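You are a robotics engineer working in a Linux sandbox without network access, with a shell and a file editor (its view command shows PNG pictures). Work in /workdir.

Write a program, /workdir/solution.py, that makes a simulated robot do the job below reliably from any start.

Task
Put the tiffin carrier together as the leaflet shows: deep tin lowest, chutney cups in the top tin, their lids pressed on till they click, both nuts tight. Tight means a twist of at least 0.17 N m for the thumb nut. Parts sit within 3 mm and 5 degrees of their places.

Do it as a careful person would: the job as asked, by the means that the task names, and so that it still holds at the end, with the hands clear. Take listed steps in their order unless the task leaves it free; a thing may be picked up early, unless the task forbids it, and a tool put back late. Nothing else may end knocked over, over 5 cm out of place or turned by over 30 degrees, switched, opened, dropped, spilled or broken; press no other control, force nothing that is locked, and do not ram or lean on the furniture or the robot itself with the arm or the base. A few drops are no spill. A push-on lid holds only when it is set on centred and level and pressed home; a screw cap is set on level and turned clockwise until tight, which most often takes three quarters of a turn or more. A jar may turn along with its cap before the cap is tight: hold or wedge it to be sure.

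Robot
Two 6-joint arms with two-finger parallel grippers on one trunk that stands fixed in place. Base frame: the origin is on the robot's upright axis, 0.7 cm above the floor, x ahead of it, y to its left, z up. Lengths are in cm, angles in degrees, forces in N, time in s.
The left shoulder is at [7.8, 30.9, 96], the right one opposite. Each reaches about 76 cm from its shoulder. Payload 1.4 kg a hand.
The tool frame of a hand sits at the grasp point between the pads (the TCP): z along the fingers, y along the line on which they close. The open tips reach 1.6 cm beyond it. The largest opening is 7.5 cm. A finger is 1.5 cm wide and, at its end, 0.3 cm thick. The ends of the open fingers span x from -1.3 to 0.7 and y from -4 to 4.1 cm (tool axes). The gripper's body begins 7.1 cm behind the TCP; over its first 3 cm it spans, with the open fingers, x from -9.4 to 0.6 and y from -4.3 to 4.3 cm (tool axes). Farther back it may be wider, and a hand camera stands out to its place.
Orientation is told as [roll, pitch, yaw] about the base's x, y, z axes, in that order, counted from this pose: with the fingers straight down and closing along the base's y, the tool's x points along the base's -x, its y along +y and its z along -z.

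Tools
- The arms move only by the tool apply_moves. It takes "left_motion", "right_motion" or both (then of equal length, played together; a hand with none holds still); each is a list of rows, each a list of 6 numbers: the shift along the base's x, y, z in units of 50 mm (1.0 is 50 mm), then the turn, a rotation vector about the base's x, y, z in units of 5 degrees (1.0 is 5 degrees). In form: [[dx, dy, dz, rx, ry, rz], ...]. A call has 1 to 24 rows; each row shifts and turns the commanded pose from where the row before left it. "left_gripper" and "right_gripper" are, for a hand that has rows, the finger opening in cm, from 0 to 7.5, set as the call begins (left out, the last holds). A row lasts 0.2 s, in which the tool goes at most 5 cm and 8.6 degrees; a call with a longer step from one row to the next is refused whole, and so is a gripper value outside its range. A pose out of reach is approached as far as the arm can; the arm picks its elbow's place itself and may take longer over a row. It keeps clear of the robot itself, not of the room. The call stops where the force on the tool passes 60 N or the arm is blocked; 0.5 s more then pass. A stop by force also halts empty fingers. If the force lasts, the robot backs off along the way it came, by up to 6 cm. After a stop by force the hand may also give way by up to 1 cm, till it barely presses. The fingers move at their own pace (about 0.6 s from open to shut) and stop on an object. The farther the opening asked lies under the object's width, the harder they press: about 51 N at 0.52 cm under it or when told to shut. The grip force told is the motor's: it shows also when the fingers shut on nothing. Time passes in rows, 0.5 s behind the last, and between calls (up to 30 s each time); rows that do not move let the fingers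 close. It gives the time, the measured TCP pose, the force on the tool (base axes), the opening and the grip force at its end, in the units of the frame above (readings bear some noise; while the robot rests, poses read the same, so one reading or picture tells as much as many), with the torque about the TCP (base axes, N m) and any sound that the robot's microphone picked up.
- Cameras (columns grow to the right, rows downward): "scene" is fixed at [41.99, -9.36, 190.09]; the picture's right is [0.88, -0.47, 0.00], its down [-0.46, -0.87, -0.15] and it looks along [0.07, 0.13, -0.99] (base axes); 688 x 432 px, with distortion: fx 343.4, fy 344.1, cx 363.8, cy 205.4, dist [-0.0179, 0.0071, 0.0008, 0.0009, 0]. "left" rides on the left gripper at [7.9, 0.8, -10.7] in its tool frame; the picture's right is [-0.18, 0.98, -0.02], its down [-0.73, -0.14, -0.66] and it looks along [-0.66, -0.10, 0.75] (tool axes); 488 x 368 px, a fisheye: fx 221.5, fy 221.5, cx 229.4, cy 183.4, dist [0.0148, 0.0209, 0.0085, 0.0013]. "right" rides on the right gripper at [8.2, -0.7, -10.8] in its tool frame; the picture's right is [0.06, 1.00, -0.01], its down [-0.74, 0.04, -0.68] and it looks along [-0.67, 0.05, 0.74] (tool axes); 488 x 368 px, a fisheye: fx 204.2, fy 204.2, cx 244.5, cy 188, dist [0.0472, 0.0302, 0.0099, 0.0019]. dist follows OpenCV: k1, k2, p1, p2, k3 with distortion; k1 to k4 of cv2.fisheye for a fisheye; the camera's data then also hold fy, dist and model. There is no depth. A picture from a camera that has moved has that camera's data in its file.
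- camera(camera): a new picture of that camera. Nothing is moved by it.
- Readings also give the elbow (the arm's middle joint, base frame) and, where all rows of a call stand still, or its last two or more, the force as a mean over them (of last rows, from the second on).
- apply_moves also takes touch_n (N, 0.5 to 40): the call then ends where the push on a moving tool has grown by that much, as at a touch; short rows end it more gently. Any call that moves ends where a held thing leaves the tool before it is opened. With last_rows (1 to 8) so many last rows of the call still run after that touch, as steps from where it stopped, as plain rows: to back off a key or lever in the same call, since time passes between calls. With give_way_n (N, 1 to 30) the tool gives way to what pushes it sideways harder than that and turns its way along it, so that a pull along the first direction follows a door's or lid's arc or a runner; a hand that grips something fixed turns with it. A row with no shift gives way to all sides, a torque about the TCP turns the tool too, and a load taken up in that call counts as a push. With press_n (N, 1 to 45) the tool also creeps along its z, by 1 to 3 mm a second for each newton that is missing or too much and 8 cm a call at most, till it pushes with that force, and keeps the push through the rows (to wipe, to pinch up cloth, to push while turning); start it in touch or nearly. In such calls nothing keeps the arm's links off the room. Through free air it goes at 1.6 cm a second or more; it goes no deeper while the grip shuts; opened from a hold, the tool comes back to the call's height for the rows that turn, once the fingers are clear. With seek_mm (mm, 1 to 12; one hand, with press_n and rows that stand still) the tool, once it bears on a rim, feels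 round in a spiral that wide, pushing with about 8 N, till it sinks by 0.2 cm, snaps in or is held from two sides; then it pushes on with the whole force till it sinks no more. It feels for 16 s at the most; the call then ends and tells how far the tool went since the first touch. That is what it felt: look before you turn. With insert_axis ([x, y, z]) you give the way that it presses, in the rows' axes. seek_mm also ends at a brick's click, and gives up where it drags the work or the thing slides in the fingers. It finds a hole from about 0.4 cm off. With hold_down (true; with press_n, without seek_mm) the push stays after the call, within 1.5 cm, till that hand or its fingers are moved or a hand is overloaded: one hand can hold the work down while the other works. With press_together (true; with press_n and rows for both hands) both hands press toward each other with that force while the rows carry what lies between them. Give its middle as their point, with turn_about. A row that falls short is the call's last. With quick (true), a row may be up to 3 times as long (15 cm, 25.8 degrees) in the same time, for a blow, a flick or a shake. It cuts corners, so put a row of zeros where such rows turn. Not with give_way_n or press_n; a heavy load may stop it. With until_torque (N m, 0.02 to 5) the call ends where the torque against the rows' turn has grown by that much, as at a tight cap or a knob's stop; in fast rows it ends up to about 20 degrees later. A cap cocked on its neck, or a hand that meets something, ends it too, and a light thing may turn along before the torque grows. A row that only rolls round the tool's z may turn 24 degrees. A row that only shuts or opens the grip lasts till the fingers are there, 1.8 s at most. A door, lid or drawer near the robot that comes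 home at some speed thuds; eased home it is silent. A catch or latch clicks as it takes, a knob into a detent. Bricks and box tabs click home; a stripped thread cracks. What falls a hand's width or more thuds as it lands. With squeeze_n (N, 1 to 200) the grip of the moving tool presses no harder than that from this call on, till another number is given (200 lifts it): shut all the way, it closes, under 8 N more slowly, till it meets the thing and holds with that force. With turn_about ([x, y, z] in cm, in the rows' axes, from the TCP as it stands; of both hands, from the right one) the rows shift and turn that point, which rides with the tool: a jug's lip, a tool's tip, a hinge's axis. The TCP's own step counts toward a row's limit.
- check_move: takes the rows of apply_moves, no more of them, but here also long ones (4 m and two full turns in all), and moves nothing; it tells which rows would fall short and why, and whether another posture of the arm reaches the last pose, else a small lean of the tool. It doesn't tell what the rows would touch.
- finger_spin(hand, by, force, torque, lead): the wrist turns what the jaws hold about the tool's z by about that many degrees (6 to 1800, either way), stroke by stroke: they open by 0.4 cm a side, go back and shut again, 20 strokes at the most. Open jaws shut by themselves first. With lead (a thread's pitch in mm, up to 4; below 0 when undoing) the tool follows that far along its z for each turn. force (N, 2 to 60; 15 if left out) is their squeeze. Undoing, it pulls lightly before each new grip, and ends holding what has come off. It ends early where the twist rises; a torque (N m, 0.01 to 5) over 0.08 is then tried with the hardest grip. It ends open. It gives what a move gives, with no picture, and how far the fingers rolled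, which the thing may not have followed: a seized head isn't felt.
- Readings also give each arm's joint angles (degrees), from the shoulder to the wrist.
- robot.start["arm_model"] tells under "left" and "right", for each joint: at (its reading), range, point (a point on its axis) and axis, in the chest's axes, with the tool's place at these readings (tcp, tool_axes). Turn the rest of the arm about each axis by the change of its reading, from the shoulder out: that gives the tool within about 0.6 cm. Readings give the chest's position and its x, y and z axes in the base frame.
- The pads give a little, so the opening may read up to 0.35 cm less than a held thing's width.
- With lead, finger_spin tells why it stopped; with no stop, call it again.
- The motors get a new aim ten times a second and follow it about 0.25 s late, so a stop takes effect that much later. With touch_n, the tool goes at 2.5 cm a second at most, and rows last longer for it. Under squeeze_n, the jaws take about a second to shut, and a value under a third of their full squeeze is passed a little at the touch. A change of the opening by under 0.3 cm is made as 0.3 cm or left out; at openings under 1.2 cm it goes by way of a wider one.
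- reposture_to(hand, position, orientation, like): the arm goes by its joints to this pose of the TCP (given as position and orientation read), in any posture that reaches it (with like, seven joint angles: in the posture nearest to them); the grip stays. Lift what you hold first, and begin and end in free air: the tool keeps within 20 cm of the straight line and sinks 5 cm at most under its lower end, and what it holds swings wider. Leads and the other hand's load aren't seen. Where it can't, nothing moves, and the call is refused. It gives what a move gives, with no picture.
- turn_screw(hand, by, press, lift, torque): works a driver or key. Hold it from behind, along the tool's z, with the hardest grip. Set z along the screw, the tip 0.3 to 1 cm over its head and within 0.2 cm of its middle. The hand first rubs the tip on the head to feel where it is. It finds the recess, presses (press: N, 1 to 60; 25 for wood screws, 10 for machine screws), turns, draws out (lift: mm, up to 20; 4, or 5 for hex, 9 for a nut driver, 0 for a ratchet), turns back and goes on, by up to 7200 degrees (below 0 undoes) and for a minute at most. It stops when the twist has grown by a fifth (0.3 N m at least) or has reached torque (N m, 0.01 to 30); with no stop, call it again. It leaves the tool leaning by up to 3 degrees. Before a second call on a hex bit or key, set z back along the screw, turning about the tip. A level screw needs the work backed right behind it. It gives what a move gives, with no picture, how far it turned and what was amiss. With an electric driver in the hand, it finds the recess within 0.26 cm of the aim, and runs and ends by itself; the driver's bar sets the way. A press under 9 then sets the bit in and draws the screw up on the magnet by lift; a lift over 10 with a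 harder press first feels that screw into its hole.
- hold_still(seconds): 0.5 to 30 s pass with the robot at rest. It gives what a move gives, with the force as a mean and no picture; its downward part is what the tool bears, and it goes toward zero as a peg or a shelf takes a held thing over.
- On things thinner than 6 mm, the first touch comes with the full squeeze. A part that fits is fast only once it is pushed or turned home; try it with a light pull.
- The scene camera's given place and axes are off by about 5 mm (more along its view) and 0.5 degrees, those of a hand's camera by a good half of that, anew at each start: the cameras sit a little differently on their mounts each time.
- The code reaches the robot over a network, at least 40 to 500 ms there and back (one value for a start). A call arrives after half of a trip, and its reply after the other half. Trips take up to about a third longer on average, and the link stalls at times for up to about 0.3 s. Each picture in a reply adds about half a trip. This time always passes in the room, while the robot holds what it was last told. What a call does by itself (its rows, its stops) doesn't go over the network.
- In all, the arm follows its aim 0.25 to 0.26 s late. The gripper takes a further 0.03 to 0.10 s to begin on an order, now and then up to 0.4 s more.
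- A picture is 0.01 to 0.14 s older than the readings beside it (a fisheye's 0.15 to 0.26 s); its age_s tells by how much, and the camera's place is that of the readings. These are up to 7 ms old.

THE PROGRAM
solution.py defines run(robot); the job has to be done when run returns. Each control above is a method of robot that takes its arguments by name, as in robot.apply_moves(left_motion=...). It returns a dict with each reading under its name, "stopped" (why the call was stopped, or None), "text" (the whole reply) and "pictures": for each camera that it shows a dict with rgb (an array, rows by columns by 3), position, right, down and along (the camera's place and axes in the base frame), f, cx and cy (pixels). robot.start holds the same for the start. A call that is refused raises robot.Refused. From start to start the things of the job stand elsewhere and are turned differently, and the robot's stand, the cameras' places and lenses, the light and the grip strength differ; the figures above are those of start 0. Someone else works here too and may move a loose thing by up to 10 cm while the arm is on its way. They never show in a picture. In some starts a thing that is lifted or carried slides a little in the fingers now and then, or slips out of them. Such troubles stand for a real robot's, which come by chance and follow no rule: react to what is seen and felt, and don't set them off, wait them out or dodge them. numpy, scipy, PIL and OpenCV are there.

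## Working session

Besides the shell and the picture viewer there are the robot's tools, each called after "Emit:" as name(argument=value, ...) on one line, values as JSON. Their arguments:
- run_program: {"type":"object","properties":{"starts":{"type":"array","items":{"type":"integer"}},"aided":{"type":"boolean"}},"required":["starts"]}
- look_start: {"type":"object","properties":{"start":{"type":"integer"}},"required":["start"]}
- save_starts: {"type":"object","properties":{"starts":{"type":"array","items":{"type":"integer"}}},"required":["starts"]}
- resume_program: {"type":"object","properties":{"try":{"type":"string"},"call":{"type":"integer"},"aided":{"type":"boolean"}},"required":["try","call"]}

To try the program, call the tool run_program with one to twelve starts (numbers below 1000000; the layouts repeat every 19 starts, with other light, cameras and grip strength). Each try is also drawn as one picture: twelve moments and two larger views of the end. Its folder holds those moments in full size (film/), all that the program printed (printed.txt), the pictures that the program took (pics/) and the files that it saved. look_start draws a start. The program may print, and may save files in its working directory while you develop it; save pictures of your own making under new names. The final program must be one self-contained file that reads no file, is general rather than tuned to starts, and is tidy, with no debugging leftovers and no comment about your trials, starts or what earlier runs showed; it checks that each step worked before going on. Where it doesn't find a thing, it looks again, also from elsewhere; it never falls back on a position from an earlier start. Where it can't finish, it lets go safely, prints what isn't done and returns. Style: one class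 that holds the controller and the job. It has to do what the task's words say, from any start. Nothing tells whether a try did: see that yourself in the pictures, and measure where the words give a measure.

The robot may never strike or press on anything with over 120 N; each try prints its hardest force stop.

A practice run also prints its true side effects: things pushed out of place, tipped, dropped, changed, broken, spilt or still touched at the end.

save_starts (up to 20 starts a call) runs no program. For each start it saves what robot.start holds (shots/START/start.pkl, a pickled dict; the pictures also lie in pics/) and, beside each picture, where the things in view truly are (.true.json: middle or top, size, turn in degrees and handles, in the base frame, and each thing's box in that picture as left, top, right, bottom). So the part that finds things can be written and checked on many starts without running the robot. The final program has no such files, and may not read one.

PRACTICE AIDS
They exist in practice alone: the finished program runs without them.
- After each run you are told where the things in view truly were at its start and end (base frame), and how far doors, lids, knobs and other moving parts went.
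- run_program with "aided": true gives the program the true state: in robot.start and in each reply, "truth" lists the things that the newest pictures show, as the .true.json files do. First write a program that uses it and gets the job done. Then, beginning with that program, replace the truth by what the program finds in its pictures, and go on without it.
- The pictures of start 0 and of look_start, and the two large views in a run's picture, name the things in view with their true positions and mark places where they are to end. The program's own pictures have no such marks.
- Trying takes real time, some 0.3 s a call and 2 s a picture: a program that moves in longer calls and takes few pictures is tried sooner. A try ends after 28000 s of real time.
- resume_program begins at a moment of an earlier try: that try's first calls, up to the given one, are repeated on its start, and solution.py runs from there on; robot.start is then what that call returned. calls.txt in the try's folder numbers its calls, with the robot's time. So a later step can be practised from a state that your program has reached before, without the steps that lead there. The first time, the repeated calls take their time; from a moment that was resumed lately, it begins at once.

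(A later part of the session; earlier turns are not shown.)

```bash
cd /workdir; mkdir -p v; python3 -c "
from PIL import Image
import json
im=Image.open('shots/0/pics/000_scene.png')
im.crop((290,0,620,360)).resize((1320,1440),Image.LANCZOS).save('v/a.png')
im.crop((400,0,570,150)).resize((1360,1200),Image.LANCZOS).save('v/b.png')
for s in range(19):
    t=json.load(open(f'shots/{s}/pics/000_scene.true.json'))
    print('--',s)
    for x in t['things']: print('  ',x['name'],x['centre'],x['size'],x['yaw'],x['tilt'],x['foot_top_z'],{k:v for k,v in x.items() if k not in ('name','centre','size','yaw','tilt','foot_top_z','box')} or '')
"
```

```text
-- 0
   tiffin frame [59.6, -3.3, 81.5] [16.2, 11.8, 16.2] -103.0 0 [73.3, 89.6] 
   deep tiffin tin [52.1, 32.5, 76.9] [15.8, 11.8, 5.7] -72.0 0 [74.1, 79.8] 
   shallow tiffin tin [53.7, 17.7, 76.1] [15.8, 11.8, 3.9] -2.0 0 [74.1, 78.0] 
   top tiffin tin [69.4, 14.0, 76.7] [15.8, 11.8, 5.1] -49.0 0 [74.1, 79.2] 
   tiffin lid [71.3, 32.0, 75.4] [15.8, 11.7, 2.5] 124.0 0 [74.1, 76.7] 
   tiffin handle [66.0, -29.2, 76.6] [16.2, 2.1, 5.0] 89.0 0 [74.1, 79.1] 
   chutney cup [48.9, -29.3, 75.7] [3.9, 3.9, 3.1] 32.0 0 [74.1, 77.3] 
   chutney cup [41.0, -32.8, 74.9] [3.9, 3.9, 3.1] 67.0 0 [73.3, 76.5] 
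   chutney cup [48.3, -3.1, 74.9] [3.9, 3.9, 3.1] -180.0 0 [73.3, 76.5] 
   cup lid [50.8, -18.9, 74.6] [4.4, 4.4, 0.9] 63.0 0 [74.1, 75.0] 
   cup lid [55.4, -27.7, 74.6] [4.4, 4.4, 0.9] -107.0 0 [74.1, 75.0] 
   cup lid [50.3, -35.1, 74.6] [4.4, 4.4, 0.9] 90.0 0 [74.1, 75.0] 
   thumb nut [42.4, -10.8, 74.0] [2.5, 2.5, 1.4] -60.0 0 [73.3, 74.7] 
   thumb nut [54.2, -43.8, 74.0] [2.5, 2.5, 1.4] -149.0 0 [73.3, 74.7] 
   cup board [57.9, -26.2, 73.7] [23.8, 25.2, 0.8] -94.0 0 [73.3, 74.1] 
-- 1
   tiffin frame [59.0, -10.8, 81.7] [16.1, 11.7, 16.1] -91.0 0 [73.6, 89.7] 
   deep tiffin tin [52.9, 6.2, 77.3] [15.6, 11.7, 5.6] 41.0 0 [74.5, 80.1] 
   shallow tiffin tin [55.2, 23.2, 76.4] [15.6, 11.7, 3.9] 164.0 0 [74.5, 78.3] 
   top tiffin tin [69.1, 5.9, 77.0] [15.6, 11.7, 5.0] -54.0 0 [74.5, 79.5] 
   tiffin lid [74.4, 24.2, 75.7] [15.6, 11.6, 2.5] 174.0 0 [74.5, 77.0] 
   tiffin handle [45.9, -35.9, 76.9] [16.0, 2.0, 5.0] -71.0 0 [74.4, 79.4] 
   chutney cup [68.9, -47.7, 75.2] [3.9, 3.9, 3.1] 124.0 0 [73.6, 76.7] 
   chutney cup [43.8, -18.1, 75.2] [3.9, 3.9, 3.1] 96.0 0 [73.6, 76.7] 
   chutney cup [40.6, -29.7, 75.6] [3.9, 3.9, 3.1] 104.0 17 [73.4, 77.8] 
   cup lid [43.7, -10.7, 74.0] [4.4, 4.4, 0.9] -135.0 0 [73.6, 74.5] 
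   cup lid [53.6, -30.5, 74.9] [4.4, 4.4, 0.9] -15.0 0 [74.4, 75.3] 
   cup lid [36.6, -40.6, 74.0] [4.4, 4.4, 0.9] 179.0 0 [73.6, 74.5] 
   thumb nut [52.8, -39.8, 75.1] [2.5, 2.5, 1.4] 148.0 0 [74.4, 75.8] 
   thumb nut [57.5, -28.1, 75.1] [2.5, 2.5, 1.4] -51.0 0 [74.4, 75.8] 
   cup board [54.5, -33.3, 74.0] [22.1, 25.6, 0.8] -99.0 0 [73.6, 74.4] 
   tin board [62.4, 15.1, 74.0] [31.4, 31.4, 0.9] -99.0 0 [73.6, 74.5] 
-- 2
   tiffin frame [48.5, -3.9, 82.1] [16.7, 12.2, 16.7] -106.0 0 [73.7, 90.5] 
   deep tiffin tin [45.0, 34.0, 77.4] [16.2, 12.2, 5.8] 138.0 0 [74.5, 80.3] 
   shallow tiffin tin [43.4, 12.7, 76.5] [16.2, 12.2, 4.0] -38.0 0 [74.5, 78.5] 
   top tiffin tin [61.0, 12.0, 77.1] [16.2, 12.2, 5.2] -52.0 0 [74.5, 79.7] 
   tiffin lid [60.6, 28.0, 75.8] [16.2, 12.1, 2.6] -50.0 0 [74.5, 77.1] 
   tiffin handle [57.4, -28.3, 77.1] [16.6, 2.1, 5.1] 81.0 0 [74.5, 79.6] 
   chutney cup [34.1, -33.3, 76.1] [4.0, 4.0, 3.2] 169.0 0 [74.5, 77.7] 
   chutney cup [37.8, -17.8, 76.1] [4.0, 4.0, 3.2] 15.0 0 [74.5, 77.7] 
   chutney cup [35.6, -4.2, 75.4] [4.0, 4.0, 3.2] -35.0 0 [73.7, 77.0] 
   cup lid [49.9, -21.7, 75.0] [4.5, 4.5, 0.9] -66.0 0 [74.5, 75.4] 
   cup lid [47.3, -27.6, 75.0] [4.5, 4.5, 0.9] 152.0 0 [74.5, 75.4] 
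   cup lid [42.9, -39.7, 74.7] [4.5, 4.5, 0.9] 69.0 12 [73.6, 75.7] 
   thumb nut [32.0, -44.0, 74.4] [2.6, 2.6, 1.4] 172.0 0 [73.7, 75.2] 
   thumb nut [33.3, -25.1, 74.5] [2.6, 2.6, 1.4] -139.0 9 [73.6, 75.5] 
   cup board [47.7, -27.9, 74.1] [21.7, 27.2, 0.8] -97.0 0 [73.7, 74.5] 
   tin board [54.4, 20.6, 74.1] [29.9, 29.9, 0.8] -97.0 0 [73.7, 74.5] 
-- 3
   tiffin frame [52.5, 3.6, 81.6] [15.9, 11.6, 15.9] -75.0 0 [73.6, 89.5] 
   deep tiffin tin [42.5, 24.5, 77.3] [15.4, 11.6, 5.6] 19.0 0 [74.5, 80.0] 
   shallow tiffin tin [58.5, 44.6, 76.4] [15.4, 11.6, 3.8] -5.0 0 [74.5, 78.3] 
   top tiffin tin [57.2, 26.1, 77.0] [15.4, 11.6, 5.0] -36.0 0 [74.5, 79.5] 
   tiffin lid [36.4, 39.3, 75.7] [15.4, 11.5, 2.5] 154.0 0 [74.5, 77.0] 
   tiffin handle [66.8, -15.7, 76.9] [15.8, 2.0, 4.9] 104.0 0 [74.5, 79.4] 
   chutney cup [70.5, -29.0, 75.2] [3.8, 3.8, 3.1] 10.0 0 [73.6, 76.7] 
   chutney cup [60.4, -8.4, 76.0] [3.8, 3.8, 3.1] 175.0 0 [74.5, 77.6] 
   chutney cup [57.0, -32.9, 75.2] [3.8, 3.8, 3.1] -165.0 0 [73.6, 76.7] 
   cup lid [40.6, -8.5, 74.1] [4.3, 4.3, 0.9] -172.0 0 [73.6, 74.5] 
   cup lid [55.8, -19.2, 74.9] [4.3, 4.3, 0.9] 21.0 0 [74.5, 75.4] 
   cup lid [50.0, -12.2, 74.9] [4.3, 4.3, 0.9] 109.0 0 [74.5, 75.4] 
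   thumb nut [51.2, -30.6, 74.3] [2.5, 2.5, 1.3] -144.0 0 [73.6, 75.0] 
   thumb nut [43.1, -1.9, 74.3] [2.5, 2.5, 1.3] 6.0 0 [73.6, 75.0] 
   tin board [48.2, 32.7, 74.1] [30.6, 30.6, 0.9] -81.0 0 [73.6, 74.5] 
-- 4
   tiffin frame [48.8, -5.3, 81.9] [15.6, 11.4, 15.6] -118.0 0 [74.1, 89.7] 
   deep tiffin tin [42.3, 38.6, 77.5] [15.2, 11.4, 5.5] 100.0 0 [74.8, 80.3] 
   shallow tiffin tin [54.7, 21.3, 76.7] [15.2, 11.4, 3.8] -39.0 0 [74.8, 78.6] 
   top tiffin tin [41.9, 19.0, 77.3] [15.2, 11.4, 4.9] 99.0 0 [74.8, 79.7] 
   tiffin lid [67.5, 40.3, 75.7] [15.2, 11.3, 2.4] 73.0 5 [73.7, 77.7] 
   tiffin handle [59.7, -35.2, 77.2] [15.5, 2.0, 4.8] -93.0 0 [74.8, 79.6] 
   chutney cup [39.0, 3.6, 75.6] [3.8, 3.8, 3.0] -124.0 0 [74.1, 77.1] 
   chutney cup [43.2, -22.1, 76.3] [3.8, 3.8, 3.0] -152.0 0 [74.8, 77.9] 
   chutney cup [34.6, -5.7, 75.6] [3.8, 3.8, 3.0] 100.0 0 [74.1, 77.1] 
   cup lid [34.6, -16.0, 74.5] [4.2, 4.2, 0.8] 165.0 0 [74.1, 74.9] 
   cup lid [48.9, -26.9, 75.3] [4.2, 4.2, 0.8] -1.0 0 [74.8, 75.7] 
   cup lid [44.3, -37.4, 75.3] [4.2, 4.2, 0.8] 66.0 0 [74.8, 75.7] 
   thumb nut [60.5, -18.7, 75.5] [2.4, 2.4, 1.3] 107.0 0 [74.8, 76.2] 
   thumb nut [36.4, -38.5, 75.1] [2.4, 2.4, 1.3] -39.0 48 [73.5, 76.6] 
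   cup board [49.9, -28.0, 74.4] [22.8, 24.1, 0.8] -95.0 0 [74.1, 74.8] 
   tin board [50.2, 28.2, 74.4] [28.0, 28.0, 0.8] -95.0 0 [74.1, 74.8] 
-- 5
   tiffin frame [50.9, -5.3, 80.8] [15.4, 11.2, 15.4] -85.0 0 [73.1, 88.5] 
   deep tiffin tin [45.5, 28.9, 76.6] [14.9, 11.2, 5.4] 175.0 0 [73.9, 79.3] 
   shallow tiffin tin [42.5, 15.6, 75.8] [14.9, 11.2, 3.7] 143.0 0 [73.9, 77.6] 
   top tiffin tin [60.2, 13.9, 76.3] [14.9, 11.2, 4.8] -49.0 0 [73.9, 78.7] 
   tiffin lid [62.5, 29.1, 75.1] [14.9, 11.1, 2.4] 5.0 0 [73.9, 76.3] 
   tiffin handle [57.9, -26.9, 76.3] [15.3, 1.9, 4.7] -77.0 0 [73.9, 78.6] 
   chutney cup [32.2, -32.8, 74.6] [3.7, 3.7, 3.0] -106.0 0 [73.1, 76.1] 
   chutney cup [57.4, -38.1, 75.4] [3.7, 3.7, 3.0] 67.0 0 [73.9, 76.9] 
   chutney cup [52.3, -32.0, 75.4] [3.7, 3.7, 3.0] -172.0 0 [73.9, 76.9] 
   cup lid [38.7, -2.9, 73.5] [4.2, 4.2, 0.8] 145.0 0 [73.1, 74.0] 
   cup lid [44.5, -26.3, 74.3] [4.2, 4.2, 0.8] -177.0 0 [73.9, 74.7] 
   cup lid [46.0, -19.3, 74.3] [4.2, 4.2, 0.8] -164.0 0 [73.9, 74.7] 
   thumb nut [37.1, -26.9, 74.6] [2.4, 2.4, 1.3] 99.0 0 [73.9, 75.2] 
   thumb nut [38.4, -44.2, 73.8] [2.4, 2.4, 1.3] -164.0 0 [73.1, 74.4] 
   tin board [53.1, 22.1, 73.5] [29.8, 29.8, 0.8] -94.0 0 [73.1, 73.9] 
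   cup board [49.1, -26.8, 73.5] [23.1, 26.9, 0.8] -94.0 0 [73.1, 73.9] 
-- 6
   tiffin frame [56.9, 7.9, 80.9] [15.5, 11.2, 15.5] -92.0 0 [73.1, 88.6] 
   deep tiffin tin [45.2, 31.9, 76.6] [15.0, 11.2, 5.4] -17.0 0 [73.9, 79.3] 
   shallow tiffin tin [40.5, 52.4, 75.8] [15.0, 11.2, 3.7] 11.0 0 [73.9, 77.7] 
   top tiffin tin [61.6, 28.8, 76.3] [15.0, 11.2, 4.8] -49.0 0 [73.9, 78.8] 
   tiffin lid [66.2, 51.4, 75.1] [15.0, 11.2, 2.4] -157.0 0 [73.9, 76.3] 
   tiffin handle [63.4, -15.6, 76.3] [15.4, 2.0, 4.7] 74.0 0 [73.9, 78.7] 
   chutney cup [46.3, 9.2, 74.6] [3.7, 3.7, 3.0] 10.0 0 [73.1, 76.1] 
   chutney cup [45.5, -32.4, 74.6] [3.7, 3.7, 3.0] -170.0 0 [73.1, 76.1] 
   chutney cup [40.0, 11.5, 74.6] [3.7, 3.7, 3.0] 176.0 0 [73.1, 76.1] 
   cup lid [49.8, -6.7, 74.4] [4.2, 4.2, 0.8] 42.0 0 [73.9, 74.8] 
   cup lid [49.3, -14.6, 74.4] [4.2, 4.2, 0.8] 43.0 0 [73.9, 74.8] 
   cup lid [42.1, -8.7, 74.4] [4.2, 4.2, 0.8] -129.0 0 [73.9, 74.8] 
   thumb nut [55.7, -31.2, 73.8] [2.4, 2.4, 1.3] 72.0 0 [73.1, 74.4] 
   thumb nut [59.3, -5.7, 74.6] [2.4, 2.4, 1.3] 113.0 0 [73.9, 75.2] 
   tin board [54.2, 37.4, 73.5] [31.4, 31.4, 0.8] -94.0 0 [73.1, 73.9] 
-- 7
   tiffin frame [55.0, -11.6, 82.0] [16.4, 11.9, 16.4] -119.0 0 [73.8, 90.2] 
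   deep tiffin tin [50.1, 8.8, 77.5] [15.9, 11.9, 5.7] 134.0 0 [74.6, 80.3] 
   shallow tiffin tin [71.0, 22.1, 76.6] [15.9, 11.9, 4.0] -38.0 0 [74.6, 78.5] 
   top tiffin tin [66.4, 3.9, 77.2] [15.9, 11.9, 5.1] -63.0 0 [74.6, 79.7] 
   tiffin lid [54.1, 26.8, 75.9] [15.9, 11.9, 2.6] -54.0 0 [74.6, 77.2] 
   tiffin handle [57.7, -39.5, 77.1] [16.3, 2.1, 5.0] 82.0 0 [74.6, 79.6] 
   chutney cup [41.2, -16.0, 75.4] [4.0, 4.0, 3.2] -119.0 0 [73.8, 76.9] 
   chutney cup [32.5, -23.2, 75.4] [4.0, 4.0, 3.2] -139.0 0 [73.8, 76.9] 
   chutney cup [33.2, -40.1, 76.2] [4.0, 4.0, 3.2] 33.0 0 [74.6, 77.7] 
   cup lid [54.7, -29.4, 75.0] [4.4, 4.4, 0.9] 6.0 0 [74.6, 75.5] 
   cup lid [47.3, -33.2, 75.0] [4.4, 4.4, 0.9] -68.0 0 [74.6, 75.5] 
   cup lid [44.4, -9.0, 74.2] [4.4, 4.4, 0.9] -34.0 0 [73.8, 74.7] 
   thumb nut [45.0, -44.7, 75.3] [2.6, 2.6, 1.4] 56.0 0 [74.6, 76.0] 
   thumb nut [42.2, -55.1, 74.5] [2.6, 2.6, 1.4] 53.0 0 [73.8, 75.2] 
   cup board [48.3, -35.1, 74.2] [23.5, 27.7, 0.8] -104.0 0 [73.8, 74.6] 
   tin board [61.1, 14.2, 74.2] [32.0, 32.0, 0.8] -108.0 0 [73.8, 74.6] 
-- 8
   tiffin frame [55.0, -2.3, 81.1] [15.9, 11.6, 15.9] -114.0 0 [73.1, 89.0] 
   deep tiffin tin [49.6, 17.6, 76.7] [15.4, 11.6, 5.6] -176.0 0 [73.9, 79.5] 
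   shallow tiffin tin [48.6, 34.7, 75.8] [15.4, 11.6, 3.8] 44.0 0 [73.9, 77.7] 
   top tiffin tin [64.7, 16.1, 76.4] [15.4, 11.6, 5.0] -54.0 0 [73.9, 78.9] 
   tiffin lid [68.2, 32.2, 75.1] [15.4, 11.5, 2.5] -17.0 0 [73.9, 76.4] 
   tiffin handle [57.4, -27.3, 76.4] [15.8, 2.0, 4.9] 96.0 0 [73.9, 78.8] 
   chutney cup [42.6, -11.0, 75.4] [3.8, 3.8, 3.1] 28.0 0 [73.9, 77.0] 
   chutney cup [42.8, -5.5, 74.7] [3.8, 3.8, 3.1] 159.0 0 [73.1, 76.2] 
   chutney cup [41.6, -30.7, 75.4] [3.8, 3.8, 3.1] 33.0 0 [73.9, 77.0] 
   cup lid [52.6, -14.8, 74.3] [4.3, 4.3, 0.9] 53.0 0 [73.9, 74.8] 
   cup lid [47.3, -24.6, 74.3] [4.3, 4.3, 0.9] -103.0 0 [73.9, 74.8] 
   cup lid [44.2, 3.1, 73.6] [4.3, 4.3, 0.9] 151.0 0 [73.1, 74.0] 
   thumb nut [33.8, -16.5, 73.8] [2.5, 2.5, 1.3] -163.0 0 [73.1, 74.5] 
   thumb nut [35.9, -35.6, 73.8] [2.5, 2.5, 1.3] 108.0 0 [73.1, 74.5] 
   cup board [49.0, -22.7, 73.5] [23.3, 24.9, 0.8] -102.0 0 [73.1, 73.9] 
   tin board [57.9, 25.5, 73.5] [32.1, 32.1, 0.8] -99.0 0 [73.1, 73.9] 
-- 9
   tiffin frame [63.2, -1.7, 81.5] [16.6, 12.1, 16.6] -80.0 0 [73.2, 89.8] 
   deep tiffin tin [53.2, 18.5, 77.0] [16.1, 12.1, 5.8] -40.0 0 [74.1, 79.9] 
   shallow tiffin tin [53.5, 38.4, 76.1] [16.1, 12.1, 4.0] -100.0 0 [74.1, 78.1] 
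   top tiffin tin [70.6, 15.2, 76.7] [16.1, 12.1, 5.2] -54.0 0 [74.1, 79.3] 
   tiffin lid [74.5, 34.5, 75.4] [16.1, 12.0, 2.6] -93.0 0 [74.1, 76.7] 
   tiffin handle [65.1, -25.2, 76.6] [16.5, 2.1, 5.1] 84.0 0 [74.0, 79.1] 
   chutney cup [53.1, -17.1, 75.6] [4.0, 4.0, 3.2] -41.0 0 [74.0, 77.2] 
   chutney cup [49.1, -42.1, 74.8] [4.0, 4.0, 3.2] -20.0 0 [73.2, 76.4] 
   chutney cup [48.8, -7.5, 74.8] [4.0, 4.0, 3.2] 118.0 0 [73.2, 76.4] 
   cup lid [40.5, -21.7, 73.7] [4.5, 4.5, 0.9] -46.0 0 [73.2, 74.1] 
   cup lid [53.7, -25.9, 74.5] [4.5, 4.5, 0.9] -172.0 0 [74.0, 74.9] 
   cup lid [60.2, -42.6, 73.7] [4.5, 4.5, 0.9] -34.0 0 [73.2, 74.1] 
   thumb nut [46.7, 4.5, 73.9] [2.6, 2.6, 1.4] -125.0 0 [73.2, 74.6] 
   thumb nut [45.2, -28.2, 74.7] [2.6, 2.6, 1.4] 94.0 0 [74.0, 75.4] 
   cup board [56.2, -24.5, 73.6] [21.7, 24.8, 0.8] -99.0 0 [73.2, 74.0] 
-- 10
   tiffin frame [55.7, -0.4, 81.6] [15.3, 11.2, 15.3] -103.0 0 [73.9, 89.3] 
   deep tiffin tin [44.7, 32.2, 77.4] [14.9, 11.2, 5.4] -3.0 0 [74.7, 80.0] 
   shallow tiffin tin [42.6, 18.3, 76.5] [14.9, 11.2, 3.7] 150.0 0 [74.7, 78.4] 
   top tiffin tin [60.2, 18.3, 77.1] [14.9, 11.2, 4.8] -45.0 0 [74.7, 79.5] 
   tiffin lid [60.1, 34.5, 75.9] [14.9, 11.1, 2.4] 144.0 0 [74.7, 77.1] 
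   tiffin handle [62.8, -26.8, 77.1] [15.2, 1.9, 4.7] 88.0 0 [74.7, 79.4] 
   chutney cup [44.0, -34.9, 76.2] [3.7, 3.7, 3.0] -105.0 0 [74.7, 77.7] 
   chutney cup [41.6, 4.8, 75.4] [3.7, 3.7, 3.0] 60.0 0 [73.9, 76.9] 
   chutney cup [37.8, -30.8, 75.4] [3.7, 3.7, 3.0] 80.0 0 [73.9, 76.9] 
   cup lid [53.0, -14.8, 75.1] [4.2, 4.2, 0.8] -52.0 0 [74.7, 75.5] 
   cup lid [51.0, -26.6, 75.1] [4.2, 4.2, 0.8] 67.0 0 [74.7, 75.5] 
   cup lid [41.3, -7.3, 74.3] [4.2, 4.2, 0.8] -71.0 0 [73.9, 74.8] 
   thumb nut [56.8, -39.1, 74.6] [2.4, 2.4, 1.3] 124.0 0 [73.9, 75.2] 
   thumb nut [64.4, -7.7, 74.6] [2.4, 2.4, 1.3] 17.0 0 [73.9, 75.2] 
   cup board [53.5, -24.0, 74.3] [22.4, 24.6, 0.8] -87.0 0 [73.9, 74.7] 
   tin board [52.8, 25.7, 74.3] [28.8, 28.8, 0.7] -90.0 0 [73.9, 74.7] 
-- 11
   tiffin frame [55.4, -2.3, 81.6] [16.2, 11.8, 16.2] -117.0 0 [73.5, 89.7] 
   deep tiffin tin [53.9, 32.3, 77.1] [15.8, 11.8, 5.7] -3.0 0 [74.3, 80.0] 
   shallow tiffin tin [70.0, 30.8, 76.3] [15.8, 11.8, 3.9] 26.0 0 [74.3, 78.2] 
   top tiffin tin [68.4, 14.7, 76.8] [15.8, 11.8, 5.1] -54.0 0 [74.3, 79.4] 
   tiffin lid [52.2, 18.7, 75.6] [15.8, 11.7, 2.5] -178.0 0 [74.3, 76.8] 
   tiffin handle [63.0, -21.4, 76.8] [16.1, 2.1, 5.0] 74.0 0 [74.3, 79.3] 
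   chutney cup [43.3, 2.8, 75.0] [3.9, 3.9, 3.1] -55.0 0 [73.5, 76.6] 
   chutney cup [45.1, -4.6, 75.0] [3.9, 3.9, 3.1] -69.0 0 [73.5, 76.6] 
   chutney cup [38.0, -26.9, 75.5] [3.9, 3.9, 3.1] -66.0 19 [73.1, 77.8] 
   cup lid [51.1, -14.9, 74.7] [4.4, 4.4, 0.9] 102.0 0 [74.3, 75.2] 
   cup lid [49.6, -23.9, 74.7] [4.4, 4.4, 0.9] -101.0 0 [74.3, 75.2] 
   cup lid [43.9, -40.4, 73.9] [4.4, 4.4, 0.9] -152.0 0 [73.5, 74.3] 
   thumb nut [44.0, -22.8, 75.0] [2.5, 2.5, 1.4] 15.0 0 [74.3, 75.7] 
   thumb nut [54.2, -40.8, 74.1] [2.5, 2.5, 1.4] -103.0 0 [73.5, 74.8] 
-- 12
   tiffin frame [59.7, 4.0, 81.7] [15.9, 11.6, 15.9] -81.0 0 [73.7, 89.6] 
   deep tiffin tin [54.5, 20.6, 77.2] [15.4, 11.6, 5.6] -123.0 0 [74.5, 80.0] 
   shallow tiffin tin [53.4, 34.4, 76.4] [15.4, 11.6, 3.8] 167.0 0 [74.5, 78.3] 
   top tiffin tin [68.4, 19.8, 77.0] [15.4, 11.6, 5.0] -51.0 0 [74.5, 79.5] 
   tiffin lid [70.0, 34.4, 75.7] [15.4, 11.5, 2.5] -51.0 0 [74.5, 77.0] 
   tiffin handle [66.3, -23.1, 77.0] [15.8, 2.0, 4.9] 82.0 0 [74.6, 79.4] 
   chutney cup [38.6, -20.2, 75.2] [3.8, 3.8, 3.1] 49.0 0 [73.7, 76.8] 
   chutney cup [50.2, -30.2, 76.1] [3.8, 3.8, 3.1] 61.0 0 [74.6, 77.6] 
   chutney cup [41.4, -9.8, 75.2] [3.8, 3.8, 3.1] 81.0 0 [73.7, 76.8] 
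   cup lid [48.6, 4.0, 74.1] [4.3, 4.3, 0.9] -79.0 0 [73.7, 74.6] 
   cup lid [52.7, -18.6, 75.0] [4.3, 4.3, 0.9] -36.0 0 [74.6, 75.4] 
   cup lid [40.2, -29.0, 74.6] [4.3, 4.3, 0.9] -66.0 14 [73.5, 75.7] 
   thumb nut [53.3, -33.7, 74.6] [2.5, 2.5, 1.3] -25.0 36 [73.1, 76.1] 
   thumb nut [61.7, -17.3, 75.2] [2.5, 2.5, 1.3] 136.0 0 [74.6, 75.9] 
-- 13
   tiffin frame [50.9, 2.0, 81.1] [15.6, 11.4, 15.6] -92.0 0 [73.3, 88.9] 
   deep tiffin tin [49.5, 23.1, 76.8] [15.1, 11.4, 5.5] -158.0 0 [74.1, 79.6] 
   shallow tiffin tin [51.6, 35.8, 76.0] [15.1, 11.4, 3.8] 17.0 0 [74.1, 77.9] 
   top tiffin tin [63.8, 18.1, 76.6] [15.1, 11.4, 4.9] -57.0 0 [74.1, 79.0] 
   tiffin lid [66.8, 32.4, 75.3] [15.1, 11.3, 2.4] -57.0 0 [74.1, 76.6] 
   tiffin handle [57.5, -26.0, 76.6] [15.5, 2.0, 4.8] 75.0 0 [74.2, 79.0] 
   chutney cup [37.4, -27.4, 75.7] [3.8, 3.8, 3.0] 13.0 0 [74.2, 77.2] 
   chutney cup [42.2, -15.5, 75.7] [3.8, 3.8, 3.0] -97.0 0 [74.2, 77.2] 
   chutney cup [40.7, -4.0, 74.8] [3.8, 3.8, 3.0] 127.0 0 [73.3, 76.3] 
   cup lid [50.9, -15.3, 74.6] [4.2, 4.2, 0.8] 121.0 0 [74.2, 75.0] 
   cup lid [46.7, -19.9, 74.6] [4.2, 4.2, 0.8] 155.0 0 [74.2, 75.0] 
   cup lid [37.4, -37.6, 73.8] [4.2, 4.2, 0.8] 3.0 0 [73.3, 74.2] 
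   thumb nut [43.5, 9.5, 74.0] [2.4, 2.4, 1.3] -65.0 0 [73.3, 74.6] 
   thumb nut [35.8, -15.7, 74.9] [2.4, 2.4, 1.3] -151.0 0 [74.2, 75.5] 
   cup board [47.4, -22.3, 73.8] [21.9, 27.5, 0.9] -102.0 0 [73.3, 74.2] 
   tin board [58.2, 26.8, 73.7] [28.4, 28.4, 0.8] -102.0 0 [73.3, 74.1] 
-- 14
   tiffin frame [52.7, -3.6, 81.5] [16.1, 11.7, 16.1] -72.0 0 [73.4, 89.5] 
   deep tiffin tin [43.9, 16.4, 77.0] [15.6, 11.7, 5.6] 116.0 0 [74.2, 79.9] 
   shallow tiffin tin [45.9, 31.6, 76.2] [15.6, 11.7, 3.9] 55.0 0 [74.2, 78.1] 
   top tiffin tin [61.5, 14.4, 76.7] [15.6, 11.7, 5.0] -50.0 0 [74.2, 79.3] 
   tiffin lid [64.5, 28.4, 75.5] [15.6, 11.7, 2.5] -58.0 0 [74.2, 76.7] 
   tiffin handle [55.0, -27.3, 76.6] [16.0, 2.0, 5.0] 66.0 0 [74.2, 79.1] 
   chutney cup [33.5, -16.8, 75.4] [3.9, 3.9, 3.1] 92.0 17 [73.2, 77.6] 
   chutney cup [46.0, -17.8, 75.7] [3.9, 3.9, 3.1] 38.0 0 [74.2, 77.3] 
   chutney cup [29.2, -30.2, 75.0] [3.9, 3.9, 3.1] -103.0 0 [73.4, 76.5] 
   cup lid [37.7, -8.6, 73.9] [4.4, 4.4, 0.9] -56.0 0 [73.4, 74.3] 
   cup lid [41.4, -25.8, 74.6] [4.4, 4.4, 0.9] 40.0 0 [74.2, 75.0] 
   cup lid [45.6, -43.0, 73.9] [4.4, 4.4, 0.9] -43.0 0 [73.4, 74.3] 
   thumb nut [51.2, -21.1, 74.9] [2.5, 2.5, 1.4] -16.0 0 [74.2, 75.5] 
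   thumb nut [30.8, -42.6, 74.1] [2.5, 2.5, 1.4] -45.0 0 [73.4, 74.8] 
   cup board [46.2, -27.0, 73.8] [20.5, 25.9, 0.8] -99.0 0 [73.4, 74.2] 
   tin board [54.2, 23.0, 73.8] [31.1, 31.1, 0.8] -95.0 0 [73.4, 74.2] 
-- 15
   tiffin frame [50.8, -9.0, 81.8] [15.7, 11.4, 15.7] -90.0 0 [74.0, 89.7] 
   deep tiffin tin [45.5, 10.5, 77.5] [15.2, 11.4, 5.5] -17.0 0 [74.7, 80.2] 
   shallow tiffin tin [54.5, 31.9, 76.5] [15.2, 11.4, 3.8] -2.0 7 [73.7, 79.2] 
   top tiffin tin [62.3, 6.5, 77.2] [15.2, 11.4, 4.9] -58.0 0 [74.7, 79.7] 
   tiffin lid [71.4, 26.5, 75.7] [15.2, 11.3, 2.5] -96.0 6 [73.5, 78.0] 
   tiffin handle [54.5, -35.7, 77.2] [15.6, 2.0, 4.8] 78.0 0 [74.8, 79.6] 
   chutney cup [32.3, -22.6, 76.0] [3.8, 3.8, 3.0] 151.0 19 [73.8, 78.2] 
   chutney cup [41.2, -10.7, 75.5] [3.8, 3.8, 3.0] -129.0 0 [74.0, 77.0] 
   chutney cup [35.6, -33.0, 76.3] [3.8, 3.8, 3.0] -77.0 0 [74.8, 77.8] 
   cup lid [27.8, -45.7, 74.4] [4.3, 4.3, 0.9] 5.0 0 [74.0, 74.8] 
   cup lid [45.4, -30.2, 75.2] [4.3, 4.3, 0.9] 145.0 0 [74.8, 75.6] 
   cup lid [39.3, -41.9, 75.2] [4.3, 4.3, 0.9] -175.0 0 [74.8, 75.6] 
   thumb nut [50.6, -29.4, 75.4] [2.5, 2.5, 1.3] 60.0 0 [74.8, 76.1] 
   thumb nut [51.3, -22.7, 75.4] [2.5, 2.5, 1.3] 64.0 0 [74.8, 76.1] 
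   cup board [45.3, -32.4, 74.4] [23.3, 27.6, 0.8] -103.0 0 [74.0, 74.8] 
   tin board [56.8, 15.3, 74.4] [28.6, 28.6, 0.8] -103.0 0 [74.0, 74.7] 
-- 16
   tiffin frame [52.1, 15.7, 81.1] [16.0, 11.6, 16.0] -86.0 0 [73.1, 89.1] 
   deep tiffin tin [42.9, 33.0, 76.7] [15.5, 11.6, 5.6] -147.0 0 [73.9, 79.4] 
   shallow tiffin tin [41.0, 56.4, 75.8] [15.5, 11.6, 3.8] -31.0 0 [73.9, 77.7] 
   top tiffin tin [58.1, 35.9, 76.4] [15.5, 11.6, 5.0] -40.0 0 [73.9, 78.9] 
   tiffin lid [60.2, 60.0, 74.9] [15.5, 11.5, 2.5] -170.0 6 [72.8, 77.0] 
   tiffin handle [61.6, -5.3, 76.3] [15.9, 2.0, 4.9] 106.0 0 [73.8, 78.7] 
   chutney cup [49.6, -15.2, 75.4] [3.8, 3.8, 3.1] 4.0 0 [73.8, 76.9] 
   chutney cup [54.7, -25.6, 74.6] [3.8, 3.8, 3.1] 161.0 0 [73.1, 76.2] 
   chutney cup [40.2, -5.0, 75.4] [3.8, 3.8, 3.1] 47.0 0 [73.8, 76.9] 
   cup lid [54.9, 2.9, 74.3] [4.3, 4.3, 0.9] -158.0 0 [73.8, 74.7] 
   cup lid [49.2, -6.4, 74.3] [4.3, 4.3, 0.9] 147.0 0 [73.8, 74.7] 
   cup lid [38.1, 10.5, 73.5] [4.3, 4.3, 0.9] -148.0 0 [73.1, 74.0] 
   thumb nut [46.9, -21.2, 73.8] [2.5, 2.5, 1.3] -3.0 0 [73.1, 74.4] 
   thumb nut [63.6, -17.8, 73.8] [2.5, 2.5, 1.3] -157.0 0 [73.1, 74.4] 
   tin board [49.6, 43.0, 73.5] [30.4, 30.4, 0.8] -85.0 0 [73.1, 73.9] 
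   cup board [53.7, -5.9, 73.5] [20.9, 28.0, 0.7] -85.0 0 [73.1, 73.8] 
-- 17
   tiffin frame [60.0, 0.5, 82.4] [15.4, 11.2, 15.4] -79.0 0 [74.7, 90.1] 
   deep tiffin tin [44.5, 20.0, 78.2] [15.0, 11.2, 5.4] 14.0 0 [75.5, 80.9] 
   shallow tiffin tin [44.8, 35.5, 77.4] [15.0, 11.2, 3.7] 178.0 0 [75.5, 79.3] 
   top tiffin tin [62.9, 18.8, 78.0] [15.0, 11.2, 4.8] -44.0 0 [75.5, 80.4] 
   tiffin lid [60.6, 35.1, 76.7] [15.0, 11.2, 2.4] 133.0 0 [75.5, 78.0] 
   tiffin handle [63.3, -19.8, 77.8] [15.3, 2.0, 4.7] 75.0 0 [75.4, 80.2] 
   chutney cup [48.9, -15.0, 76.9] [3.7, 3.7, 3.0] -99.0 0 [75.4, 78.4] 
   chutney cup [39.4, -23.6, 76.2] [3.7, 3.7, 3.0] -19.0 0 [74.7, 77.7] 
   chutney cup [45.0, -34.9, 76.2] [3.7, 3.7, 3.0] -61.0 0 [74.7, 77.7] 
   cup lid [41.4, -3.7, 75.1] [4.2, 4.2, 0.8] 61.0 0 [74.7, 75.5] 
   cup lid [54.6, -22.3, 75.8] [4.2, 4.2, 0.8] -58.0 0 [75.4, 76.3] 
   cup lid [43.8, -11.5, 75.6] [4.2, 4.2, 0.8] 132.0 13 [74.6, 76.5] 
   thumb nut [50.9, -43.6, 75.3] [2.4, 2.4, 1.3] -174.0 0 [74.7, 76.0] 
   thumb nut [58.2, -12.9, 76.1] [2.4, 2.4, 1.3] 9.0 0 [75.4, 76.7] 
   tin board [54.6, 26.7, 75.1] [31.5, 31.5, 0.9] -89.0 0 [74.7, 75.5] 
   cup board [55.7, -21.6, 75.1] [20.7, 24.0, 0.7] -88.0 0 [74.7, 75.4] 
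-- 18
   tiffin frame [51.6, 7.6, 81.6] [16.2, 11.8, 16.2] -89.0 0 [73.5, 89.7] 
   deep tiffin tin [45.1, 25.5, 77.1] [15.7, 11.8, 5.7] 123.0 0 [74.3, 79.9] 
   shallow tiffin tin [47.5, 41.2, 76.2] [15.7, 11.8, 3.9] 171.0 0 [74.3, 78.2] 
   top tiffin tin [61.9, 24.2, 76.8] [15.7, 11.8, 5.1] -54.0 0 [74.3, 79.3] 
   tiffin lid [62.3, 40.9, 75.5] [15.7, 11.7, 2.5] 120.0 0 [74.3, 76.8] 
   tiffin handle [55.9, -19.5, 76.8] [16.1, 2.0, 5.0] 71.0 0 [74.3, 79.3] 
   chutney cup [29.5, -22.6, 75.0] [3.9, 3.9, 3.1] 2.0 0 [73.5, 76.6] 
   chutney cup [32.4, -31.2, 75.0] [3.9, 3.9, 3.1] -120.0 0 [73.5, 76.6] 
   chutney cup [45.3, -33.5, 75.0] [3.9, 3.9, 3.1] -50.0 0 [73.5, 76.6] 
   cup lid [49.2, -10.2, 74.7] [4.4, 4.4, 0.9] -145.0 0 [74.3, 75.2] 
   cup lid [44.1, -15.6, 74.7] [4.4, 4.4, 0.9] 38.0 0 [74.3, 75.2] 
   cup lid [34.4, -11.9, 74.7] [4.4, 4.4, 0.9] 144.0 0 [74.3, 75.2] 
   thumb nut [34.1, 2.0, 74.1] [2.5, 2.5, 1.4] 144.0 0 [73.5, 74.8] 
   thumb nut [71.6, -21.5, 74.1] [2.5, 2.5, 1.4] -14.0 0 [73.5, 74.8] 
   cup board [46.5, -15.1, 73.9] [21.6, 25.2, 0.8] -100.0 0 [73.5, 74.3] 
   tin board [55.5, 32.9, 73.9] [29.9, 29.9, 0.8] -99.0 0 [73.5, 74.3] 
```

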